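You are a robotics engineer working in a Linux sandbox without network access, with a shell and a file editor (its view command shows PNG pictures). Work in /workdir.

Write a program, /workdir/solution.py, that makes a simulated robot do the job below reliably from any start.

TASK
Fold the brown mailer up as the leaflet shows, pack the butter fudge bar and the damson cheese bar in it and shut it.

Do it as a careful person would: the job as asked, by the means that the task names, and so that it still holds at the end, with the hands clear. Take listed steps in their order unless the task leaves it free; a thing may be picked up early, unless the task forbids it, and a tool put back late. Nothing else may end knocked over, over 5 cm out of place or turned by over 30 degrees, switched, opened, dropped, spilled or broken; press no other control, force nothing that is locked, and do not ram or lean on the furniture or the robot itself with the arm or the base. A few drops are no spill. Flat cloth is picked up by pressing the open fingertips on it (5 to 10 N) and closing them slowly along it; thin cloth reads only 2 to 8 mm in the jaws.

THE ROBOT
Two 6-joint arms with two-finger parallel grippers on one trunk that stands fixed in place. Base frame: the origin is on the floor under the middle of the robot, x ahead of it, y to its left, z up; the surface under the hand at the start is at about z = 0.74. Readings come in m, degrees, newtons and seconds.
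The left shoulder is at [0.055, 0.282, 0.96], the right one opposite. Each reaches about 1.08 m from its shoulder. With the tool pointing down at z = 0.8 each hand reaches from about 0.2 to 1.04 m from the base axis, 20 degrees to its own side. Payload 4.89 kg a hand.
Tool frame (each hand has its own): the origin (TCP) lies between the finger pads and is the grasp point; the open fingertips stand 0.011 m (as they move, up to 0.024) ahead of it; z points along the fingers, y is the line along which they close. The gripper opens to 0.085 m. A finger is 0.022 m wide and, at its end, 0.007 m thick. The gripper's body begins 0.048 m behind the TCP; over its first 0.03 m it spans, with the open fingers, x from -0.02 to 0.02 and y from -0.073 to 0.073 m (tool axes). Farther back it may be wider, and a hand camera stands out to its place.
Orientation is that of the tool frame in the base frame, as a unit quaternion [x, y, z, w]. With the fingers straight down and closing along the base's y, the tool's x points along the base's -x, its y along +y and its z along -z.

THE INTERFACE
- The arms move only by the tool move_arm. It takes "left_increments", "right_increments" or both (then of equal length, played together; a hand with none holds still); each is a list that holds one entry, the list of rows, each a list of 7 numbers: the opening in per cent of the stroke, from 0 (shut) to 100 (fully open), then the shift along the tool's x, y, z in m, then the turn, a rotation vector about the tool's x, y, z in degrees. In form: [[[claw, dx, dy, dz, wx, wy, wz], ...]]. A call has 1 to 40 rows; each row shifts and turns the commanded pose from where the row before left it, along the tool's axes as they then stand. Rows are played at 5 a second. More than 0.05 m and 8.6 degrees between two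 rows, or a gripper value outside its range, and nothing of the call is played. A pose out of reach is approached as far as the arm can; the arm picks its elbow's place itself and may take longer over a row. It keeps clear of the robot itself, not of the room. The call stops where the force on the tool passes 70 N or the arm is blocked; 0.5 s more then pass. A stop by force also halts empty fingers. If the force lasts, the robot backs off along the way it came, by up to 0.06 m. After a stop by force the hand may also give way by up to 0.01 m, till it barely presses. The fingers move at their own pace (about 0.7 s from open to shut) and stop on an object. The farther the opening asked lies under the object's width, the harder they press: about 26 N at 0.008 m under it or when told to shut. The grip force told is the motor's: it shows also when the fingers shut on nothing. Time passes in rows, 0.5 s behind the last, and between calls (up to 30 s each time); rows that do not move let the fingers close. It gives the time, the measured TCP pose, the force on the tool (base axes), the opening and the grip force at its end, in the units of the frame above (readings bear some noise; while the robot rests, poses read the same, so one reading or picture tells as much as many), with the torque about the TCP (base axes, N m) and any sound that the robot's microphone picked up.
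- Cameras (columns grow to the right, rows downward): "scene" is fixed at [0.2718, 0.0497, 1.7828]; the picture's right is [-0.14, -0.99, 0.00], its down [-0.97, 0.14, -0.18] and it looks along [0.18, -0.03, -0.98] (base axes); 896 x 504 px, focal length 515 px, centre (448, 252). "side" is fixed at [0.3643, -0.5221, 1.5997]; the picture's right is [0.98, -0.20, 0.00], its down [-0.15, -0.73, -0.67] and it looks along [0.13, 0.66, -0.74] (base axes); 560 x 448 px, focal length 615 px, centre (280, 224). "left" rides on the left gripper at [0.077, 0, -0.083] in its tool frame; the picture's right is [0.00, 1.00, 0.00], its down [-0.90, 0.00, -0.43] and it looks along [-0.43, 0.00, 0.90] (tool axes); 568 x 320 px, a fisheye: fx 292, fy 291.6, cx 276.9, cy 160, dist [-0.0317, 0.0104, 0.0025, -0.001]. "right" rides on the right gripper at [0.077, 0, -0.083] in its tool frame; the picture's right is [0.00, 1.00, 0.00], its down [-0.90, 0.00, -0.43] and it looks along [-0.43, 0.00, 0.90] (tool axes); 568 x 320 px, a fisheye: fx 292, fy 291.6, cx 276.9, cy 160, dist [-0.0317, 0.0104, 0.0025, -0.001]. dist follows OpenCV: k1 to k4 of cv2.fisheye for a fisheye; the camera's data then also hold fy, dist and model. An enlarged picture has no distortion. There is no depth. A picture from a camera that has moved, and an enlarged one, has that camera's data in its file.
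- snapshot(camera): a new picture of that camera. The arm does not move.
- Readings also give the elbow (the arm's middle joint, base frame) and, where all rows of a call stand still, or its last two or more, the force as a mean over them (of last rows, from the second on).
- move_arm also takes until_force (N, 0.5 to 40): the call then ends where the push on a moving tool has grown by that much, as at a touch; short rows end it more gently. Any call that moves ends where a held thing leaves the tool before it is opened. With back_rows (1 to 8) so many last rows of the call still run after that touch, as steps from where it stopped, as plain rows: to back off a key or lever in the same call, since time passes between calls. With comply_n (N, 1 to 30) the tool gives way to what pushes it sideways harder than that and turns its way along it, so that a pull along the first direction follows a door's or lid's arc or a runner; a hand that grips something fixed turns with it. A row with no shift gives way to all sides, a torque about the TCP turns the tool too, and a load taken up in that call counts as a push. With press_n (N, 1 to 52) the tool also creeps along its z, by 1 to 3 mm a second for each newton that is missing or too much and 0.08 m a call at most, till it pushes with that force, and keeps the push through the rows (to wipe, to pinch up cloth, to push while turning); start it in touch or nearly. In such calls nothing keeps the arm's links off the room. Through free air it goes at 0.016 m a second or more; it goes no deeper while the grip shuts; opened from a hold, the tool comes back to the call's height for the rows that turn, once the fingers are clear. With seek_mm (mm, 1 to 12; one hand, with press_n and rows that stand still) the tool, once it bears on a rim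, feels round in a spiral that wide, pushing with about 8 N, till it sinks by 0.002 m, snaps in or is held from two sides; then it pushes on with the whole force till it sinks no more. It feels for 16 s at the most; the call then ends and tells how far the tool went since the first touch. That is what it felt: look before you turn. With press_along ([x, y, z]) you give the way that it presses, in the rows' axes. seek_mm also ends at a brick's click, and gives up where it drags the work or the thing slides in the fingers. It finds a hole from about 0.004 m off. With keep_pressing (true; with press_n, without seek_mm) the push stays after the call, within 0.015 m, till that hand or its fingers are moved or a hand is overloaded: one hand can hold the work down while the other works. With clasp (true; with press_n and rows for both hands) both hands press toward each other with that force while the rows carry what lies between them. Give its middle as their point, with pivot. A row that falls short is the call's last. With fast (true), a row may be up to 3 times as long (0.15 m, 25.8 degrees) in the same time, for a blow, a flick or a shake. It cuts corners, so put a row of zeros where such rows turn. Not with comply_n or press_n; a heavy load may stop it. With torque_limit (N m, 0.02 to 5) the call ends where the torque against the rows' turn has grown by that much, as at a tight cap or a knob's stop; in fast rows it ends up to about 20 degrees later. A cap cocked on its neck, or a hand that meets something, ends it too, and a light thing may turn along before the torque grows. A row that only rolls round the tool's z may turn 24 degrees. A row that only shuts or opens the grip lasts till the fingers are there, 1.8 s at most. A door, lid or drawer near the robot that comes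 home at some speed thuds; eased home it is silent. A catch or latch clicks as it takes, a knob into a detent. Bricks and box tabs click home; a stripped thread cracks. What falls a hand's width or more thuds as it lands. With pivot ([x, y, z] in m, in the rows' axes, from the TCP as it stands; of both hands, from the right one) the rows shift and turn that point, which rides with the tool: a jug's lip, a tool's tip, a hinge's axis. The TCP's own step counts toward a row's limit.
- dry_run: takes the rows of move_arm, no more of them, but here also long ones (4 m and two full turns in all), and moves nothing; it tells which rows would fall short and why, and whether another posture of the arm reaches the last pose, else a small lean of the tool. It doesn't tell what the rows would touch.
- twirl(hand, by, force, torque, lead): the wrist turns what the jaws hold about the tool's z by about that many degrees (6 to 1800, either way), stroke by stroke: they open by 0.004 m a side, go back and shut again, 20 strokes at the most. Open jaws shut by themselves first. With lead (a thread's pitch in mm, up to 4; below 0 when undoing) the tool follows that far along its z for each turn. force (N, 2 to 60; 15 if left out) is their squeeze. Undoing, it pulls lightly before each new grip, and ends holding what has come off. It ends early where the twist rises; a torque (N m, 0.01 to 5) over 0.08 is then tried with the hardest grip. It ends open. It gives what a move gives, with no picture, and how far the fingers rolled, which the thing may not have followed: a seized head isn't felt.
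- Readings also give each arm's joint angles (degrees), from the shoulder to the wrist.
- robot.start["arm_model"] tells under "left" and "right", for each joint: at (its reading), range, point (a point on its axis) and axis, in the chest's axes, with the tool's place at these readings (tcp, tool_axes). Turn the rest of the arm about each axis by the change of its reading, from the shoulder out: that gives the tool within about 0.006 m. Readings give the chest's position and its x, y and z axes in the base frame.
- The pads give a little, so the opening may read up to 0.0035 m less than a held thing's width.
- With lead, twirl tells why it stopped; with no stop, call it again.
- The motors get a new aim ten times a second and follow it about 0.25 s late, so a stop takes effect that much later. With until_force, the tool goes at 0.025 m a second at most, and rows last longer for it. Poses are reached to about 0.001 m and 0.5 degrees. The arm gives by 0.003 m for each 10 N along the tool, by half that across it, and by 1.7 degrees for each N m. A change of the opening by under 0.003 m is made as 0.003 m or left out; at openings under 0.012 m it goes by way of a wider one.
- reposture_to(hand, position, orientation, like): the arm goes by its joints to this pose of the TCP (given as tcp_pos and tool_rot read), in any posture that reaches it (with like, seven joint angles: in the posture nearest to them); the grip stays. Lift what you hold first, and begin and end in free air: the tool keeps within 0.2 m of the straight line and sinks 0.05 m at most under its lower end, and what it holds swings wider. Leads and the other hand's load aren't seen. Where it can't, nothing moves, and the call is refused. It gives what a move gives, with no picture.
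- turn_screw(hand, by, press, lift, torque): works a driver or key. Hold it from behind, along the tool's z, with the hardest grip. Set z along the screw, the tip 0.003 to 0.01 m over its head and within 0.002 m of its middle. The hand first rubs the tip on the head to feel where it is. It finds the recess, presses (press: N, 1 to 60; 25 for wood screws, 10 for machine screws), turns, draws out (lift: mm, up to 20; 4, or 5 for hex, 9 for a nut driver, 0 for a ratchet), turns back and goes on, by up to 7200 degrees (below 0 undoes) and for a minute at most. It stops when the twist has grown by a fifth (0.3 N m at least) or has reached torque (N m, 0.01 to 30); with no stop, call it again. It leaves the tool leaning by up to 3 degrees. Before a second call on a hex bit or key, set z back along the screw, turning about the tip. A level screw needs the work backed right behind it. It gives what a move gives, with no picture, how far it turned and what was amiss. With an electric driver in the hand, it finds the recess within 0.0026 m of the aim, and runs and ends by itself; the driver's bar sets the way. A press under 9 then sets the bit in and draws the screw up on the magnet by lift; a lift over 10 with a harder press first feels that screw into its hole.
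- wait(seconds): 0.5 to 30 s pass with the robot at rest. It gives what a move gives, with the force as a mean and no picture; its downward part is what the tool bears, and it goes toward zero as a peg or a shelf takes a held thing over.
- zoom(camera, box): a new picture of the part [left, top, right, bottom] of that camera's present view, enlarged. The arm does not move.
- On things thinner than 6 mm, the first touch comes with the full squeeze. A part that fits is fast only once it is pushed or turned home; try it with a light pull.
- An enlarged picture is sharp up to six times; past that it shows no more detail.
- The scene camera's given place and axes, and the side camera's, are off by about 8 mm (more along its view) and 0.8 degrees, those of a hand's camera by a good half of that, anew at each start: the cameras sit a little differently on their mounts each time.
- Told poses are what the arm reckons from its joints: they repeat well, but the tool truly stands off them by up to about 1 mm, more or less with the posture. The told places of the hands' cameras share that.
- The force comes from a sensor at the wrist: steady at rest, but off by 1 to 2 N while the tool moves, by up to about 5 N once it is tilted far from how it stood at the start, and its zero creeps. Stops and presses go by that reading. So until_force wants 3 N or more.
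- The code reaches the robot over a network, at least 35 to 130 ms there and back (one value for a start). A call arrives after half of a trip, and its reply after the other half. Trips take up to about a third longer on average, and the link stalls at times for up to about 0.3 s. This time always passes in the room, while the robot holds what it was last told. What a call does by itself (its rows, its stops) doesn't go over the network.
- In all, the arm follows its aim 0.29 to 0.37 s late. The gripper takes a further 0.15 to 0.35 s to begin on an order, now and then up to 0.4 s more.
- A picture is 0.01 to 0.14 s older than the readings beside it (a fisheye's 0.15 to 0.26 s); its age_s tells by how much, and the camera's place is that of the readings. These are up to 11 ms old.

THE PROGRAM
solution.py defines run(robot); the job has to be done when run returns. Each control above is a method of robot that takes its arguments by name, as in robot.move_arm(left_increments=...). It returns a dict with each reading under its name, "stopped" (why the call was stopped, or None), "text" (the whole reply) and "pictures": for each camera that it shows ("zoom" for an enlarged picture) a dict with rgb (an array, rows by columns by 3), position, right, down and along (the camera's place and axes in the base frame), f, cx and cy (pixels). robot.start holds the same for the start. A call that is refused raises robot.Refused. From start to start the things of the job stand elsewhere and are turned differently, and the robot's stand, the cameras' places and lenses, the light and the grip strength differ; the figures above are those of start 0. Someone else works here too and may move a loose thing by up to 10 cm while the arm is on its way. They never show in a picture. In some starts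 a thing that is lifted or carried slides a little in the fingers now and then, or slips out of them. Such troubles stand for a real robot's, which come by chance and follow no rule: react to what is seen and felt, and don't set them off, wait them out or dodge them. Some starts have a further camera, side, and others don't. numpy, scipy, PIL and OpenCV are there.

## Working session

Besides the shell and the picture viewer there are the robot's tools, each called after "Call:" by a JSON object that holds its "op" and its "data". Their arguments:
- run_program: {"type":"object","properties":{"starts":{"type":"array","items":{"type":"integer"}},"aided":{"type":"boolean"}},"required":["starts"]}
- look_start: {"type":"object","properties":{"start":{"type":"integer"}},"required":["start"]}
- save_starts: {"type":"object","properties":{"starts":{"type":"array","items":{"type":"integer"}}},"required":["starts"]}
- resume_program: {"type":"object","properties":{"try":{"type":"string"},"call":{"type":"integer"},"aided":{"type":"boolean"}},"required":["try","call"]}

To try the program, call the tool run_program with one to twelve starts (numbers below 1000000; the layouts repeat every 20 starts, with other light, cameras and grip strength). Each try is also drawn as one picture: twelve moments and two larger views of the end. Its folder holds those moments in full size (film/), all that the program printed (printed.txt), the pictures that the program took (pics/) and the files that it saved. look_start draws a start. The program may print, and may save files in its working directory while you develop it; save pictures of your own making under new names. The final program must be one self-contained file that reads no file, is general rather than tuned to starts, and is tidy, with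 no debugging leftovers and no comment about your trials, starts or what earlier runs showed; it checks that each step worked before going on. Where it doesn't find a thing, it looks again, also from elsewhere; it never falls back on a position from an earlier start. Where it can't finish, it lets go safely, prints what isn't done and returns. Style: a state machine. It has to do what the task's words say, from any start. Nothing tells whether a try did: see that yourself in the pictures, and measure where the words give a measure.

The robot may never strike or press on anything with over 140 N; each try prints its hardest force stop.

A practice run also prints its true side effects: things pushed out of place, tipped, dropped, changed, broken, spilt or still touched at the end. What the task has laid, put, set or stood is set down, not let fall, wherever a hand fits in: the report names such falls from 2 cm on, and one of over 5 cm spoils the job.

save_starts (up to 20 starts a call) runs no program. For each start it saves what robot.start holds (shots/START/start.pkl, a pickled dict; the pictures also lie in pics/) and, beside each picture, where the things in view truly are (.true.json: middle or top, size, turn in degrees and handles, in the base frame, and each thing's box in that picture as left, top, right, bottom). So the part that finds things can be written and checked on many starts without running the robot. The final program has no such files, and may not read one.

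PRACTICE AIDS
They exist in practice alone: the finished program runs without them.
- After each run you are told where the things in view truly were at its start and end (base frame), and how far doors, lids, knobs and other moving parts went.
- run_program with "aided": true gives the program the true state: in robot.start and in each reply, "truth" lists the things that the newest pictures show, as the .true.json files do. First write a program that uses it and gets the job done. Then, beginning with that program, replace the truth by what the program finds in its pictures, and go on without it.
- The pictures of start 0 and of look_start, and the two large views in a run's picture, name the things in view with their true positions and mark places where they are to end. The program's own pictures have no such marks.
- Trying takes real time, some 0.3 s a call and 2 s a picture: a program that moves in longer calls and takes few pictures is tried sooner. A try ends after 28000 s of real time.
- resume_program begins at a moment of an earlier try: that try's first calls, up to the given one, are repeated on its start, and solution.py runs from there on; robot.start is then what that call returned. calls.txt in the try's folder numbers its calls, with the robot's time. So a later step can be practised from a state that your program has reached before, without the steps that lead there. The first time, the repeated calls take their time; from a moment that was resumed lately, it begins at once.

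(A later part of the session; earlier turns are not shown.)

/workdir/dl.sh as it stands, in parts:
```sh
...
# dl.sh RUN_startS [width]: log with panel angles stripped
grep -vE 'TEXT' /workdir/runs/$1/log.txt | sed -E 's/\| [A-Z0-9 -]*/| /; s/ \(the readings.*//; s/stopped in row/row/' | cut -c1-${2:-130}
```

Call:
{"op": "run_program", "data": {"starts": [233,203,208,215,243,248,253,228], "aided": true}}

```text
start 233: the program ran to its end; ended at 657 s after 312 calls; force stops 0; side effects: none; picture: runs/044_start233/film.png
truly, at the start (base frame, m): brown mailer middle [0.382, -0.046, 0.741], turned -59.0 degrees; butter fudge bar middle [0.53, 0.222, 0.75], turned 154.0 degrees; brown mailer inside top [0.385, -0.044, 0.743], turned -59.0 degrees; damson cheese bar middle [0.513, -0.348, 0.75], turned -139.0 degrees; leaflet middle [0.802, 0.045, 0.873], turned -76.0 degrees; brown mailer tuck flap middle [0.612, 0.095, 0.741], turned to -0.0 degrees (shut 90.0, open 0.0); brown mailer lid middle [0.538, 0.05, 0.741], turned to -0.0 degrees (shut 90.0, open 0.0); brown mailer left lid wing middle [0.483, 0.142, 0.741], turned to 0.0 degrees (shut 90.0, open 0.0); brown mailer right inner wall middle [0.486, -0.216, 0.741], turned to 0.0 degrees (shut 90.0, open 0.0); brown mailer right lid wing middle [0.594, -0.041, 0.741], turned to 0.0 degrees (shut 90.0, open 0.0); brown mailer right wall top middle [0.467, -0.185, 0.741], turned to 0.0 degrees (shut 90.0, open 0.0); brown mailer back wall middle [0.461, 0.003, 0.741], turned to -0.0 degrees (shut 90.0, open 0.0); brown mailer left back ear middle [0.399, 0.101, 0.741], turned to 0.0 degrees (shut 90.0, open 0.0); brown mailer right outer wall middle [0.448, -0.154, 0.741],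 turned to -0.0 degrees (shut 90.0, open 0.0); brown mailer right back ear middle [0.52, -0.097, 0.741], turned to 0.0 degrees (shut 90.0, open 0.0); brown mailer right front ear middle [0.364, -0.192, 0.741], turned to -0.0 degrees (shut 90.0, open 0.0)
truly, at the end (base frame, m): brown mailer middle [0.398, -0.051, 0.741], turned -88.0 degrees; butter fudge bar middle [0.396, -0.003, 0.753], turned -177.0 degrees; brown mailer inside top [0.402, -0.051, 0.743], turned -88.0 degrees; damson cheese bar middle [0.4, -0.069, 0.753], turned -178.0 degrees; brown mailer left wall top middle [0.394, 0.039, 0.808], turned to 92.1 degrees (shut 90.0, open 0.0); brown mailer right wall top middle [0.401, -0.141, 0.808], turned to 93.5 degrees (shut 90.0, open 0.0); brown mailer left outer wall middle [0.394, 0.043, 0.775], turned to 89.6 degrees (shut 90.0, open 0.0); brown mailer right outer wall middle [0.401, -0.144, 0.775], turned to 89.6 degrees (shut 90.0, open 0.0); brown mailer left lid wing middle [0.395, 0.03, 0.781], turned to 92.5 degrees (shut 90.0, open 0.0); brown mailer left front ear middle [0.361, 0.038, 0.774], turned to 89.5 degrees (shut 90.0, open 0.0); brown mailer left inner wall middle [0.394, 0.036, 0.775], turned to 87.3 degrees (shut 90.0, open 0.0); brown mailer right lid wing middle [0.402, -0.132, 0.781], turned to 92.1 degrees (shut 90.0, open 0.0); brown mailer right inner wall middle [0.401, -0.137, 0.775], turned to 85.8 degrees (shut 90.0, open 0.0); brown mailer left back ear middle [0.426, 0.041, 0.773], turned to 89.5 degrees (shut 90.0, open 0.0); brown mailer right back ear middle [0.433, -0.14, 0.773], turned to 89.5 degrees (shut 90.0, open 0.0); brown mailer lid middle [0.398, -0.051, 0.806], turned to 91.2 degrees (shut 90.0, open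 0.0)
truly, parts that move: brown mailer tuck flap turns from 90 (shut) to 0 (open) degrees: -0 at the start, -41.4 to 111.6 on the way, 88.4 at the end; brown mailer lid turns from 90 (shut) to 0 (open) degrees: -0 at the start, -1.1 to 91.2 on the way, 91.2 at the end; brown mailer left lid wing turns from 90 (shut) to 0 (open) degrees: 0 at the start, 0 to 169.1 on the way, 92.5 at the end; brown mailer right inner wall turns from 90 (shut) to 0 (open) degrees: 0 at the start, 0 to 130.1 on the way, 85.8 at the end; brown mailer right lid wing turns from 90 (shut) to 0 (open) degrees: 0 at the start, 0 to 167 on the way, 92.1 at the end; brown mailer right wall top turns from 90 (shut) to 0 (open) degrees: 0 at the start, -0.6 to 94.9 on the way, 93.5 at the end; brown mailer back wall turns from 90 (shut) to 0 (open) degrees: -0 at the start, -0 to 161.8 on the way, 91.1 at the end; brown mailer left back ear turns from 90 (shut) to 0 (open) degrees: 0 at the start, -72.6 to 157.9 on the way, 89.5 at the end

start 203: the program ran to its end; ended at 645 s after 312 calls; force stops 0; side effects: none; picture: runs/044_start203/film.png
truly, at the start (base frame, m): brown mailer middle [0.488, 0.071, 0.741], turned -86.0 degrees; butter fudge bar middle [0.469, 0.395, 0.75], turned 154.0 degrees; brown mailer inside top [0.492, 0.071, 0.743], turned -86.0 degrees; damson cheese bar middle [0.508, -0.238, 0.75], turned 163.0 degrees; brown mailer left inner wall middle [0.475, 0.271, 0.741], turned to 0.0 degrees (shut 90.0, open 0.0); brown mailer left wall top middle [0.477, 0.234, 0.741], turned to 0.0 degrees (shut 90.0, open 0.0); brown mailer right inner wall middle [0.5, -0.129, 0.741], turned to 0.0 degrees (shut 90.0, open 0.0); brown mailer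 left back ear middle [0.571, 0.192, 0.741], turned to 0.0 degrees (shut 90.0, open 0.0); brown mailer left outer wall middle [0.48, 0.198, 0.741], turned to -0.0 degrees (shut 90.0, open 0.0); brown mailer right wall top middle [0.498, -0.093, 0.741], turned to 0.0 degrees (shut 90.0, open 0.0); brown mailer right back ear middle [0.586, -0.04, 0.741], turned to 0.0 degrees (shut 90.0, open 0.0); brown mailer right outer wall middle [0.495, -0.056, 0.741], turned to -0.0 degrees (shut 90.0, open 0.0); brown mailer left lid wing middle [0.665, 0.189, 0.741], turned to 0.0 degrees (shut 90.0, open 0.0); brown mailer right lid wing middle [0.678, -0.025, 0.741], turned to 0.0 degrees (shut 90.0, open 0.0); brown mailer left front ear middle [0.389, 0.181, 0.741], turned to -0.0 degrees (shut 90.0, open 0.0); brown mailer right front ear middle [0.404, -0.051, 0.741], turned to -0.0 degrees (shut 90.0, open 0.0)
truly, at the end (base frame, m): brown mailer middle [0.463, -0.029, 0.741], turned -89.0 degrees; butter fudge bar middle [0.461, 0.02, 0.753], turned -178.0 degrees; brown mailer inside top [0.467, -0.029, 0.743], turned -89.0 degrees; damson cheese bar middle [0.465, -0.046, 0.753], turned -179.0 degrees; brown mailer right wall top middle [0.464, -0.119, 0.808], turned to 93.6 degrees (shut 90.0, open 0.0); brown mailer left wall top middle [0.461, 0.061, 0.808], turned to 90.6 degrees (shut 90.0, open 0.0); brown mailer right outer wall middle [0.464, -0.123, 0.775], turned to 89.6 degrees (shut 90.0, open 0.0); brown mailer left outer wall middle [0.461, 0.064, 0.775], turned to 89.6 degrees (shut 90.0, open 0.0); brown mailer right lid wing middle [0.464, -0.11, 0.782], turned to 92.6 degrees (shut 90.0, open 0.0); brown mailer right front ear middle [0.431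, -0.12, 0.774], turned to 89.5 degrees (shut 90.0, open 0.0); brown mailer left lid wing middle [0.462, 0.052, 0.782], turned to 91.7 degrees (shut 90.0, open 0.0); brown mailer right inner wall middle [0.464, -0.115, 0.775], turned to 85.8 degrees (shut 90.0, open 0.0); brown mailer left front ear middle [0.428, 0.061, 0.774], turned to 89.5 degrees (shut 90.0, open 0.0); brown mailer left inner wall middle [0.461, 0.057, 0.775], turned to 88.8 degrees (shut 90.0, open 0.0); brown mailer right back ear middle [0.496, -0.119, 0.773], turned to 89.5 degrees (shut 90.0, open 0.0); brown mailer left back ear middle [0.493, 0.062, 0.773], turned to 89.5 degrees (shut 90.0, open 0.0)
truly, parts that move: brown mailer left inner wall turns from 90 (shut) to 0 (open) degrees: 0 at the start, 0 to 125.1 on the way, 88.8 at the end; brown mailer left wall top turns from 90 (shut) to 0 (open) degrees: 0 at the start, -0.9 to 91.8 on the way, 90.6 at the end; brown mailer right inner wall turns from 90 (shut) to 0 (open) degrees: 0 at the start, 0 to 127.9 on the way, 85.8 at the end; brown mailer left back ear turns from 90 (shut) to 0 (open) degrees: 0 at the start, -59.6 to 157.8 on the way, 89.5 at the end; brown mailer left outer wall turns from 90 (shut) to 0 (open) degrees: -0 at the start, -0 to 90.4 on the way, 89.6 at the end; brown mailer right wall top turns from 90 (shut) to 0 (open) degrees: 0 at the start, -0.9 to 94.7 on the way, 93.6 at the end; brown mailer right back ear turns from 90 (shut) to 0 (open) degrees: 0 at the start, -59.6 to 159.1 on the way, 89.5 at the end; brown mailer right outer wall turns from 90 (shut) to 0 (open) degrees: -0 at the start, -0.1 to 90.5 on the way, 89.6 at the end

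start 208: the program ran to its end; ended at 643 s after 301 calls; force stops 0; side effects: none; picture: runs/044_start208/film.png
truly, at the start (base frame, m): brown mailer middle [0.662, -0.16, 0.741], turned 0.0 degrees; butter fudge bar middle [0.773, 0.239, 0.75], turned 101.0 degrees; brown mailer inside top [0.662, -0.156, 0.743], turned 0.0 degrees; damson cheese bar middle [0.721, -0.452, 0.75], turned -132.0 degrees; brown mailer front wall middle [0.662, -0.252, 0.741], turned to 0.0 degrees (shut 90.0, open 0.0); brown mailer left front ear middle [0.546, -0.252, 0.741], turned to -0.0 degrees (shut 90.0, open 0.0); brown mailer left lid wing middle [0.554, 0.023, 0.741], turned to 0.0 degrees (shut 90.0, open 0.0); brown mailer right front ear middle [0.778, -0.25, 0.741], turned to -0.0 degrees (shut 90.0, open 0.0); brown mailer tuck flap middle [0.66, 0.111, 0.741], turned to -0.0 degrees (shut 90.0, open 0.0); brown mailer lid middle [0.661, 0.024, 0.741], turned to -0.0 degrees (shut 90.0, open 0.0); brown mailer left outer wall middle [0.535, -0.161, 0.741], turned to -0.0 degrees (shut 90.0, open 0.0); brown mailer left back ear middle [0.545, -0.069, 0.741], turned to 0.0 degrees (shut 90.0, open 0.0); brown mailer left wall top middle [0.498, -0.161, 0.741], turned to 0.0 degrees (shut 90.0, open 0.0); brown mailer right outer wall middle [0.789, -0.159, 0.741], turned to -0.0 degrees (shut 90.0, open 0.0); brown mailer back wall middle [0.661, -0.067, 0.741], turned to -0.0 degrees (shut 90.0, open 0.0); brown mailer left inner wall middle [0.462, -0.161, 0.741], turned to 0.0 degrees (shut 90.0, open 0.0)
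truly, at the end (base frame, m): brown mailer middle [0.48, -0.026, 0.741], turned -88.0 degrees; butter fudge bar middle [0.48, 0.022, 0.753], turned -177.0 degrees; brown mailer inside top [0.484, -0.026, 0.743], turned -88.0 degrees; damson cheese bar middle [0.482, -0.043, 0.753], turned -178.0 degrees; brown mailer left wall top middle [0.477, 0.064, 0.809], turned to 87.7 degrees (shut 90.0, open 0.0); brown mailer right wall top middle [0.482, -0.116, 0.808], turned to 92.4 degrees (shut 90.0, open 0.0); brown mailer left outer wall middle [0.477, 0.067, 0.775], turned to 89.6 degrees (shut 90.0, open 0.0); brown mailer right outer wall middle [0.483, -0.12, 0.775], turned to 89.6 degrees (shut 90.0, open 0.0); brown mailer left lid wing middle [0.478, 0.055, 0.782], turned to 92.0 degrees (shut 90.0, open 0.0); brown mailer left front ear middle [0.444, 0.063, 0.774], turned to 89.5 degrees (shut 90.0, open 0.0); brown mailer right lid wing middle [0.483, -0.108, 0.782], turned to 91.3 degrees (shut 90.0, open 0.0); brown mailer left inner wall middle [0.477, 0.06, 0.776], turned to 91.7 degrees (shut 90.0, open 0.0); brown mailer right front ear middle [0.449, -0.117, 0.774], turned to 89.5 degrees (shut 90.0, open 0.0); brown mailer right inner wall middle [0.482, -0.113, 0.775], turned to 86.9 degrees (shut 90.0, open 0.0); brown mailer left back ear middle [0.509, 0.065, 0.773], turned to 89.5 degrees (shut 90.0, open 0.0); brown mailer right back ear middle [0.514, -0.115, 0.773], turned to 89.5 degrees (shut 90.0, open 0.0)
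truly, parts that move: brown mailer front wall turns from 90 (shut) to 0 (open) degrees: 0 at the start, 0 to 160.8 on the way, 89.3 at the end; brown mailer left front ear turns from 90 (shut) to 0 (open) degrees: -0 at the start, -68.8 to 159.3 on the way, 89.5 at the end; brown mailer left lid wing turns from 90 (shut) to 0 (open) degrees: 0 at the start, 0 to 168.4 on the way, 92 at the end; brown mailer right front ear turns from 90 (shut) to 0 (open) degrees: -0 at the start, -68.8 to 159.3 on the way, 89.5 at the end; brown mailer tuck flap turns from 90 (shut) to 0 (open) degrees: -0 at the start, -41.6 to 108.7 on the way, 88.7 at the end; brown mailer lid turns from 90 (shut) to 0 (open) degrees: -0 at the start, -2 to 90.9 on the way, 90.9 at the end; brown mailer left outer wall turns from 90 (shut) to 0 (open) degrees: -0 at the start, -1.4 to 90.4 on the way, 89.6 at the end; brown mailer left back ear turns from 90 (shut) to 0 (open) degrees: 0 at the start, -60.7 to 158.9 on the way, 89.5 at the end

start 215: the program ran to its end; ended at 628 s after 320 calls; force stops 0; side effects: none; picture: runs/044_start215/film.png
truly, at the start (base frame, m): brown mailer middle [0.436, 0.054, 0.741], turned -105.0 degrees; butter fudge bar middle [0.586, 0.372, 0.75], turned -61.0 degrees; brown mailer inside top [0.44, 0.053, 0.743], turned -105.0 degrees; damson cheese bar middle [0.48, -0.307, 0.75], turned -14.0 degrees; brown mailer left inner wall middle [0.487, 0.247, 0.741], turned to 0.0 degrees (shut 90.0, open 0.0); brown mailer left back ear middle [0.554, 0.143, 0.741], turned to 0.0 degrees (shut 90.0, open 0.0); leaflet middle [0.861, 0.133, 0.873], turned -88.0 degrees; brown mailer left wall top middle [0.478, 0.212, 0.741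], turned to 0.0 degrees (shut 90.0, open 0.0); brown mailer left lid wing middle [0.641, 0.111, 0.741], turned to 0.0 degrees (shut 90.0, open 0.0); brown mailer left outer wall middle [0.468, 0.177, 0.741], turned to -0.0 degrees (shut 90.0, open 0.0); brown mailer right lid wing middle [0.588, -0.096, 0.741], turned to 0.0 degrees (shut 90.0, open 0.0); brown mailer tuck flap middle [0.698, -0.014, 0.741], turned to -0.0 degrees (shut 90.0, open 0.0); brown mailer left front ear middle [0.377, 0.189, 0.741], turned to -0.0 degrees (shut 90.0, open 0.0); brown mailer back wall middle [0.526, 0.03, 0.741], turned to -0.0 degrees (shut 90.0, open 0.0); brown mailer lid middle [0.614, 0.008, 0.741], turned to -0.0 degrees (shut 90.0, open 0.0); brown mailer right back ear middle [0.496, -0.082, 0.741], turned to 0.0 degrees (shut 90.0, open 0.0)
truly, at the end (base frame, m): brown mailer middle [0.385, -0.053, 0.741], turned -88.0 degrees; butter fudge bar middle [0.383, -0.005, 0.753], turned 3.0 degrees; brown mailer inside top [0.389, -0.053, 0.743], turned -88.0 degrees; damson cheese bar middle [0.387, -0.071, 0.753], turned 2.0 degrees; brown mailer left wall top middle [0.382, 0.037, 0.809], turned to 87.5 degrees (shut 90.0, open 0.0); brown mailer right wall top middle [0.388, -0.143, 0.808], turned to 92.4 degrees (shut 90.0, open 0.0); brown mailer left outer wall middle [0.381, 0.04, 0.775], turned to 89.6 degrees (shut 90.0, open 0.0); brown mailer right outer wall middle [0.388, -0.147, 0.775], turned to 89.6 degrees (shut 90.0, open 0.0); brown mailer left lid wing middle [0.383, 0.028, 0.781], turned to 90.9 degrees (shut 90.0, open 0.0); brown mailer left front ear middle [0.349, 0.036, 0.774], turned to 89.5 degrees (shut 90.0, open 0.0); brown mailer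 right lid wing middle [0.389, -0.135, 0.781], turned to 91.3 degrees (shut 90.0, open 0.0); brown mailer left inner wall middle [0.382, 0.033, 0.776], turned to 91.8 degrees (shut 90.0, open 0.0); brown mailer right front ear middle [0.355, -0.144, 0.774], turned to 89.5 degrees (shut 90.0, open 0.0); brown mailer right inner wall middle [0.388, -0.139, 0.775], turned to 87.0 degrees (shut 90.0, open 0.0); brown mailer left back ear middle [0.414, 0.038, 0.773], turned to 89.5 degrees (shut 90.0, open 0.0); brown mailer right back ear middle [0.42, -0.142, 0.773], turned to 89.5 degrees (shut 90.0, open 0.0)
truly, parts that move: brown mailer left inner wall turns from 90 (shut) to 0 (open) degrees: 0 at the start, 0 to 125.7 on the way, 91.8 at the end; brown mailer left back ear turns from 90 (shut) to 0 (open) degrees: 0 at the start, -66.6 to 157.8 on the way, 89.5 at the end; brown mailer left wall top turns from 90 (shut) to 0 (open) degrees: 0 at the start, -0.7 to 88.4 on the way, 87.5 at the end; brown mailer left lid wing turns from 90 (shut) to 0 (open) degrees: 0 at the start, 0 to 167 on the way, 90.9 at the end; brown mailer left outer wall turns from 90 (shut) to 0 (open) degrees: -0 at the start, -1.3 to 90.4 on the way, 89.6 at the end; brown mailer right lid wing turns from 90 (shut) to 0 (open) degrees: 0 at the start, 0 to 167.3 on the way, 91.3 at the end; brown mailer tuck flap turns from 90 (shut) to 0 (open) degrees: -0 at the start, -41.9 to 111.1 on the way, 88.7 at the end; brown mailer left front ear turns from 90 (shut) to 0 (open) degrees: -0 at the start, -70.4 to 157.1 on the way, 89.5 at the end

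start 243: the program ran to its end; ended at 637 s after 317 calls; force stops 1, the hardest at 70 N; side effects: none; picture: runs/044_start243/film.png
truly, at the start (base frame, m): brown mailer middle [0.488, 0.071, 0.741], turned -86.0 degrees; butter fudge bar middle [0.469, 0.395, 0.75], turned 154.0 degrees; brown mailer inside top [0.492, 0.071, 0.743], turned -86.0 degrees; damson cheese bar middle [0.508, -0.238, 0.75], turned 163.0 degrees; brown mailer right inner wall middle [0.5, -0.129, 0.741], turned to 0.0 degrees (shut 90.0, open 0.0); brown mailer right wall top middle [0.498, -0.093, 0.741], turned to 0.0 degrees (shut 90.0, open 0.0); brown mailer right outer wall middle [0.495, -0.056, 0.741], turned to -0.0 degrees (shut 90.0, open 0.0); brown mailer right back ear middle [0.586, -0.04, 0.741], turned to 0.0 degrees (shut 90.0, open 0.0); brown mailer right front ear middle [0.404, -0.051, 0.741], turned to -0.0 degrees (shut 90.0, open 0.0); brown mailer right lid wing middle [0.678, -0.025, 0.741], turned to 0.0 degrees (shut 90.0, open 0.0); brown mailer back wall middle [0.58, 0.077, 0.741], turned to -0.0 degrees (shut 90.0, open 0.0); brown mailer left inner wall middle [0.475, 0.271, 0.741], turned to 0.0 degrees (shut 90.0, open 0.0); brown mailer left wall top middle [0.477, 0.234, 0.741], turned to 0.0 degrees (shut 90.0, open 0.0); brown mailer front wall middle [0.396, 0.065, 0.741], turned to 0.0 degrees (shut 90.0, open 0.0); brown mailer lid middle [0.671, 0.082, 0.741], turned to -0.0 degrees (shut 90.0, open 0.0); brown mailer left back ear middle [0.571, 0.192, 0.741], turned to 0.0 degrees (shut 90.0, open 0.0)
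truly, at the end (base frame, m): brown mailer middle [0.462, -0.028, 0.741], turned -89.0 degrees; butter fudge bar middle [0.46, 0.021, 0.753], turned -177.0 degrees; brown mailer inside top [0.466, -0.028, 0.743], turned -89.0 degrees; damson cheese bar middle [0.463, -0.045, 0.753], turned -179.0 degrees; brown mailer left wall top middle [0.46, 0.062, 0.808], turned to 90.7 degrees (shut 90.0, open 0.0); brown mailer right wall top middle [0.464, -0.118, 0.808], turned to 93.1 degrees (shut 90.0, open 0.0); brown mailer left outer wall middle [0.46, 0.066, 0.775], turned to 89.6 degrees (shut 90.0, open 0.0); brown mailer right outer wall middle [0.464, -0.121, 0.775], turned to 89.6 degrees (shut 90.0, open 0.0); brown mailer left lid wing middle [0.461, 0.054, 0.782], turned to 91.6 degrees (shut 90.0, open 0.0); brown mailer right lid wing middle [0.465, -0.109, 0.782], turned to 91.8 degrees (shut 90.0, open 0.0); brown mailer left front ear middle [0.427, 0.062, 0.774], turned to 89.5 degrees (shut 90.0, open 0.0); brown mailer left inner wall middle [0.46, 0.059, 0.775], turned to 88.7 degrees (shut 90.0, open 0.0); brown mailer right front ear middle [0.431, -0.118, 0.774], turned to 89.5 degrees (shut 90.0, open 0.0); brown mailer right inner wall middle [0.464, -0.114, 0.775], turned to 86.3 degrees (shut 90.0, open 0.0); brown mailer left back ear middle [0.492, 0.063, 0.773], turned to 89.5 degrees (shut 90.0, open 0.0); brown mailer right back ear middle [0.496, -0.117, 0.773], turned to 89.5 degrees (shut 90.0, open 0.0)
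truly, parts that move: brown mailer right inner wall turns from 90 (shut) to 0 (open) degrees: 0 at the start, 0 to 129.5 on the way, 86.3 at the end; brown mailer right wall top turns from 90 (shut) to 0 (open) degrees: 0 at the start, -0.6 to 94.9 on the way, 93.1 at the end; brown mailer right outer wall turns from 90 (shut) to 0 (open) degrees: -0 at the start, -0.1 to 90.5 on the way, 89.6 at the end; brown mailer right back ear turns from 90 (shut) to 0 (open) degrees: 0 at the start, -66.4 to 159 on the way, 89.5 at the end; brown mailer right front ear turns from 90 (shut) to 0 (open) degrees: -0 at the start, -69 to 157.6 on the way, 89.5 at the end; brown mailer right lid wing turns from 90 (shut) to 0 (open) degrees: 0 at the start, 0 to 167.9 on the way, 91.8 at the end; brown mailer back wall turns from 90 (shut) to 0 (open) degrees: -0 at the start, -0 to 160.5 on the way, 91.1 at the end; brown mailer left inner wall turns from 90 (shut) to 0 (open) degrees: 0 at the start, 0 to 127.2 on the way, 88.7 at the end

start 248: the program ran to its end; ended at 635 s after 301 calls; force stops 0; side effects: none; picture: runs/044_start248/film.png
truly, at the start (base frame, m): brown mailer middle [0.662, -0.16, 0.741], turned 0.0 degrees; butter fudge bar middle [0.773, 0.239, 0.75], turned 101.0 degrees; brown mailer inside top [0.662, -0.156, 0.743], turned 0.0 degrees; damson cheese bar middle [0.721, -0.452, 0.75], turned -132.0 degrees; brown mailer left lid wing middle [0.554, 0.024, 0.741], turned to 0.0 degrees (shut 90.0, open 0.0); brown mailer left front ear middle [0.546, -0.252, 0.741], turned to -0.0 degrees (shut 90.0, open 0.0); brown mailer front wall middle [0.662, -0.252, 0.741], turned to 0.0 degrees (shut 90.0, open 0.0);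 brown mailer tuck flap middle [0.66, 0.111, 0.741], turned to -0.0 degrees (shut 90.0, open 0.0); brown mailer lid middle [0.661, 0.024, 0.741], turned to -0.0 degrees (shut 90.0, open 0.0); brown mailer left back ear middle [0.545, -0.069, 0.741], turned to 0.0 degrees (shut 90.0, open 0.0); brown mailer back wall middle [0.661, -0.067, 0.741], turned to -0.0 degrees (shut 90.0, open 0.0); brown mailer right front ear middle [0.779, -0.25, 0.741], turned to -0.0 degrees (shut 90.0, open 0.0); brown mailer left outer wall middle [0.535, -0.16, 0.741], turned to -0.0 degrees (shut 90.0, open 0.0); brown mailer left wall top middle [0.498, -0.161, 0.741], turned to 0.0 degrees (shut 90.0, open 0.0); brown mailer right lid wing middle [0.767, 0.025, 0.741], turned to 0.0 degrees (shut 90.0, open 0.0); brown mailer left inner wall middle [0.462, -0.161, 0.741], turned to 0.0 degrees (shut 90.0, open 0.0)
truly, at the end (base frame, m): brown mailer middle [0.477, -0.029, 0.741], turned -88.0 degrees; butter fudge bar middle [0.474, 0.019, 0.753], turned -177.0 degrees; brown mailer inside top [0.481, -0.029, 0.743], turned -88.0 degrees; damson cheese bar middle [0.48, -0.047, 0.753], turned -178.0 degrees; brown mailer left wall top middle [0.473, 0.061, 0.808], turned to 91.3 degrees (shut 90.0, open 0.0); brown mailer right wall top middle [0.48, -0.12, 0.808], turned to 92.3 degrees (shut 90.0, open 0.0); brown mailer left outer wall middle [0.473, 0.064, 0.775], turned to 89.6 degrees (shut 90.0, open 0.0); brown mailer right outer wall middle [0.48, -0.123, 0.775], turned to 89.6 degrees (shut 90.0, open 0.0); brown mailer left lid wing middle [0.474, 0.052, 0.782], turned to 91.1 degrees (shut 90.0, open 0.0); brown mailer left front ear middle [0.44, 0.059, 0.774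], turned to 89.5 degrees (shut 90.0, open 0.0); brown mailer left inner wall middle [0.474, 0.057, 0.775], turned to 88.1 degrees (shut 90.0, open 0.0); brown mailer right lid wing middle [0.48, -0.111, 0.782], turned to 90.9 degrees (shut 90.0, open 0.0); brown mailer right front ear middle [0.447, -0.121, 0.774], turned to 89.5 degrees (shut 90.0, open 0.0); brown mailer right inner wall middle [0.48, -0.116, 0.775], turned to 87.1 degrees (shut 90.0, open 0.0); brown mailer left back ear middle [0.505, 0.062, 0.773], turned to 89.5 degrees (shut 90.0, open 0.0); brown mailer right back ear middle [0.512, -0.118, 0.773], turned to 89.5 degrees (shut 90.0, open 0.0)
truly, parts that move: brown mailer left lid wing turns from 90 (shut) to 0 (open) degrees: 0 at the start, 0 to 167.2 on the way, 91.1 at the end; brown mailer left front ear turns from 90 (shut) to 0 (open) degrees: -0 at the start, -68.7 to 157.3 on the way, 89.5 at the end; brown mailer front wall turns from 90 (shut) to 0 (open) degrees: 0 at the start, 0 to 160.7 on the way, 89.2 at the end; brown mailer tuck flap turns from 90 (shut) to 0 (open) degrees: -0 at the start, -42 to 111.6 on the way, 89.1 at the end; brown mailer lid turns from 90 (shut) to 0 (open) degrees: -0 at the start, -1.2 to 90.5 on the way, 90.5 at the end; brown mailer left back ear turns from 90 (shut) to 0 (open) degrees: 0 at the start, -61.8 to 158.7 on the way, 89.5 at the end; brown mailer back wall turns from 90 (shut) to 0 (open) degrees: -0 at the start, -0 to 159.1 on the way, 91.1 at the end; brown mailer right front ear turns from 90 (shut) to 0 (open) degrees: -0 at the start, -68.7 to 157.3 on the way, 89.5 at the end

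start 253: the program ran to its end; ended at 636 s after 319 calls; force stops 2, the hardest at 70 N; side effects: none; picture: runs/044_start253/film.png
truly, at the start (base frame, m): brown mailer middle [0.381, -0.046, 0.741], turned -59.0 degrees; butter fudge bar middle [0.53, 0.222, 0.75], turned 154.0 degrees; brown mailer inside top [0.385, -0.044, 0.743], turned -59.0 degrees; damson cheese bar middle [0.513, -0.349, 0.75], turned -139.0 degrees; brown mailer left lid wing middle [0.483, 0.141, 0.741], turned to 0.0 degrees (shut 90.0, open 0.0); brown mailer right inner wall middle [0.486, -0.217, 0.741], turned to 0.0 degrees (shut 90.0, open 0.0); brown mailer tuck flap middle [0.612, 0.095, 0.741], turned to -0.0 degrees (shut 90.0, open 0.0); brown mailer right wall top middle [0.467, -0.186, 0.741], turned to 0.0 degrees (shut 90.0, open 0.0); brown mailer lid middle [0.538, 0.05, 0.741], turned to -0.0 degrees (shut 90.0, open 0.0); brown mailer left back ear middle [0.399, 0.101, 0.741], turned to 0.0 degrees (shut 90.0, open 0.0); brown mailer right outer wall middle [0.448, -0.154, 0.741], turned to -0.0 degrees (shut 90.0, open 0.0); brown mailer right back ear middle [0.52, -0.098, 0.741], turned to 0.0 degrees (shut 90.0, open 0.0); brown mailer back wall middle [0.461, 0.002, 0.741], turned to -0.0 degrees (shut 90.0, open 0.0); brown mailer right front ear middle [0.364, -0.193, 0.741], turned to -0.0 degrees (shut 90.0, open 0.0); leaflet middle [0.802, 0.044, 0.873], turned -76.0 degrees; brown mailer right lid wing middle [0.594, -0.041, 0.741], turned to 0.0 degrees (shut 90.0, open 0.0)
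truly, at the end (base frame, m): brown mailer middle [0.399, -0.06, 0.741], turned -88.0 degrees; butter fudge bar middle [0.399, -0.013, 0.753], turned -177.0 degrees; brown mailer inside top [0.403, -0.06, 0.743], turned -88.0 degrees; damson cheese bar middle [0.402, -0.079, 0.753], turned -178.0 degrees; brown mailer left wall top middle [0.396, 0.03, 0.809], turned to 88.9 degrees (shut 90.0, open 0.0); brown mailer right wall top middle [0.403, -0.15, 0.808], turned to 92.2 degrees (shut 90.0, open 0.0); brown mailer left outer wall middle [0.396, 0.034, 0.775], turned to 89.6 degrees (shut 90.0, open 0.0); brown mailer right outer wall middle [0.403, -0.153, 0.775], turned to 89.6 degrees (shut 90.0, open 0.0); brown mailer left lid wing middle [0.397, 0.021, 0.781], turned to 92.2 degrees (shut 90.0, open 0.0); brown mailer left front ear middle [0.363, 0.029, 0.774], turned to 89.5 degrees (shut 90.0, open 0.0); brown mailer left inner wall middle [0.397, 0.027, 0.776], turned to 90.4 degrees (shut 90.0, open 0.0); brown mailer right lid wing middle [0.403, -0.141, 0.781], turned to 90.6 degrees (shut 90.0, open 0.0); brown mailer right front ear middle [0.37, -0.151, 0.774], turned to 89.5 degrees (shut 90.0, open 0.0); brown mailer left back ear middle [0.428, 0.031, 0.773], turned to 89.5 degrees (shut 90.0, open 0.0); brown mailer right inner wall middle [0.402, -0.146, 0.775], turned to 87.2 degrees (shut 90.0, open 0.0); brown mailer right back ear middle [0.435, -0.149, 0.773], turned to 89.5 degrees (shut 90.0, open 0.0)
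truly, parts that move: brown mailer left lid wing turns from 90 (shut) to 0 (open) degrees: 0 at the start, 0 to 169.2 on the way, 92.2 at the end; brown mailer right inner wall turns from 90 (shut) to 0 (open) degrees: 0 at the start, 0 to 130.1 on the way, 87.2 at the end; brown mailer tuck flap turns from 90 (shut) to 0 (open) degrees: -0 at the start, -41.6 to 109.4 on the way, 88.7 at the end; brown mailer right wall top turns from 90 (shut) to 0 (open) degrees: 0 at the start, -0.3 to 93.1 on the way, 92.2 at the end; brown mailer lid turns from 90 (shut) to 0 (open) degrees: -0 at the start, -1.8 to 90.9 on the way, 90.9 at the end; brown mailer left back ear turns from 90 (shut) to 0 (open) degrees: 0 at the start, -67.2 to 159.7 on the way, 89.5 at the end; brown mailer right outer wall turns from 90 (shut) to 0 (open) degrees: -0 at the start, -0.1 to 90.5 on the way, 89.6 at the end; brown mailer right back ear turns from 90 (shut) to 0 (open) degrees: 0 at the start, -67.2 to 158.3 on the way, 89.5 at the end

start 228: the program ran to its end; ended at 625 s after 301 calls; force stops 0; side effects: none; picture: runs/044_start228/film.png
truly, at the start (base frame, m): brown mailer middle [0.662, -0.16, 0.741], turned 0.0 degrees; butter fudge bar middle [0.773, 0.239, 0.75], turned 101.0 degrees; brown mailer inside top [0.662, -0.156, 0.743], turned 0.0 degrees; damson cheese bar middle [0.721, -0.452, 0.75], turned -132.0 degrees; brown mailer tuck flap middle [0.66, 0.111, 0.741], turned to -0.0 degrees (shut 90.0, open 0.0); brown mailer left lid wing middle [0.554, 0.023, 0.741], turned to 0.0 degrees (shut 90.0, open 0.0); brown mailer lid middle [0.661, 0.024, 0.741], turned to -0.0 degrees (shut 90.0, open 0.0); brown mailer left back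 ear middle [0.545, -0.069, 0.741], turned to 0.0 degrees (shut 90.0, open 0.0); brown mailer back wall middle [0.661, -0.067, 0.741], turned to -0.0 degrees (shut 90.0, open 0.0); brown mailer right lid wing middle [0.767, 0.025, 0.741], turned to 0.0 degrees (shut 90.0, open 0.0); brown mailer left outer wall middle [0.535, -0.161, 0.741], turned to -0.0 degrees (shut 90.0, open 0.0); brown mailer left wall top middle [0.498, -0.161, 0.741], turned to 0.0 degrees (shut 90.0, open 0.0); brown mailer left inner wall middle [0.462, -0.161, 0.741], turned to 0.0 degrees (shut 90.0, open 0.0); brown mailer right back ear middle [0.777, -0.068, 0.741], turned to 0.0 degrees (shut 90.0, open 0.0)
truly, at the end (base frame, m): brown mailer middle [0.479, -0.029, 0.741], turned -89.0 degrees; butter fudge bar middle [0.481, 0.019, 0.753], turned -178.0 degrees; brown mailer inside top [0.483, -0.029, 0.743], turned -89.0 degrees; damson cheese bar middle [0.481, -0.046, 0.753], turned -179.0 degrees; brown mailer left wall top middle [0.477, 0.061, 0.809], turned to 89.0 degrees (shut 90.0, open 0.0); brown mailer right wall top middle [0.481, -0.119, 0.808], turned to 93.2 degrees (shut 90.0, open 0.0); brown mailer left outer wall middle [0.477, 0.065, 0.775], turned to 89.6 degrees (shut 90.0, open 0.0); brown mailer right outer wall middle [0.481, -0.122, 0.775], turned to 89.6 degrees (shut 90.0, open 0.0); brown mailer left lid wing middle [0.478, 0.053, 0.781], turned to 91.7 degrees (shut 90.0, open 0.0); brown mailer left front ear middle [0.444, 0.061, 0.774], turned to 89.5 degrees (shut 90.0, open 0.0); brown mailer left inner wall middle [0.477, 0.058, 0.776], turned to 90.4 degrees (shut 90.0, open 0.0); brown mailer right lid wing middle [0.482, -0.11, 0.781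], turned to 91.0 degrees (shut 90.0, open 0.0); brown mailer right front ear middle [0.448, -0.12, 0.774], turned to 89.5 degrees (shut 90.0, open 0.0); brown mailer right inner wall middle [0.481, -0.115, 0.775], turned to 86.2 degrees (shut 90.0, open 0.0); brown mailer left back ear middle [0.509, 0.062, 0.773], turned to 89.5 degrees (shut 90.0, open 0.0); brown mailer right back ear middle [0.513, -0.118, 0.773], turned to 89.5 degrees (shut 90.0, open 0.0)
truly, parts that move: brown mailer tuck flap turns from 90 (shut) to 0 (open) degrees: -0 at the start, -41.5 to 109.2 on the way, 88.6 at the end; brown mailer left lid wing turns from 90 (shut) to 0 (open) degrees: 0 at the start, 0 to 168 on the way, 91.7 at the end; brown mailer lid turns from 90 (shut) to 0 (open) degrees: -0 at the start, -1.3 to 91 on the way, 91 at the end; brown mailer left back ear turns from 90 (shut) to 0 (open) degrees: 0 at the start, -66.4 to 158.3 on the way, 89.5 at the end; brown mailer back wall turns from 90 (shut) to 0 (open) degrees: -0 at the start, -0 to 160.6 on the way, 91.1 at the end; brown mailer right lid wing turns from 90 (shut) to 0 (open) degrees: 0 at the start, 0 to 167.4 on the way, 91 at the end; brown mailer left outer wall turns from 90 (shut) to 0 (open) degrees: -0 at the start, -0.5 to 90.4 on the way, 89.6 at the end; brown mailer left wall top turns from 90 (shut) to 0 (open) degrees: 0 at the start, -0.5 to 89.9 on the way, 89 at the end
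```

```bash
cd /workdir; for d in runs/044_*; do echo "## $d $(tail -1 $d/log.txt | cut -c1-80)"; grep -E 'Could|passed its limit|stops so far' $d/log.txt | grep -v TEXT | sed -E 's/\(the readings.*//' | cut -c1-170; grep -oE 'stops so far: [0-9]+, the hardest at [0-9]+ N' $d/log.txt | tail -1; done
```

```text
## runs/044_start203 The mailer is folded, packed and shut.
## runs/044_start208 The mailer is folded, packed and shut.
## runs/044_start215 The mailer is folded, packed and shut.
## runs/044_start228 The mailer is folded, packed and shut.
## runs/044_start233 The mailer is folded, packed and shut.
## runs/044_start243 The mailer is folded, packed and shut.
## runs/044_start248 The mailer is folded, packed and shut.
## runs/044_start253 The mailer is folded, packed and shut.
```

```bash
cd /workdir && ./fin.sh && cmp solution.py dev/solution_v3.py && echo same && wc -l solution.py
```

```text
undefined [] unused ['run']
Failed unused [] missing set()
Frame unused [] missing set()
Rig unused [] missing set()
Shape unused [] missing set()
View unused [] missing set()
Eyes unused [] missing set()
Table unused [] missing set()
Flap unused [] missing set()
Job unused [] missing set()
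lines 1607 long []
same
1607 solution.py
```

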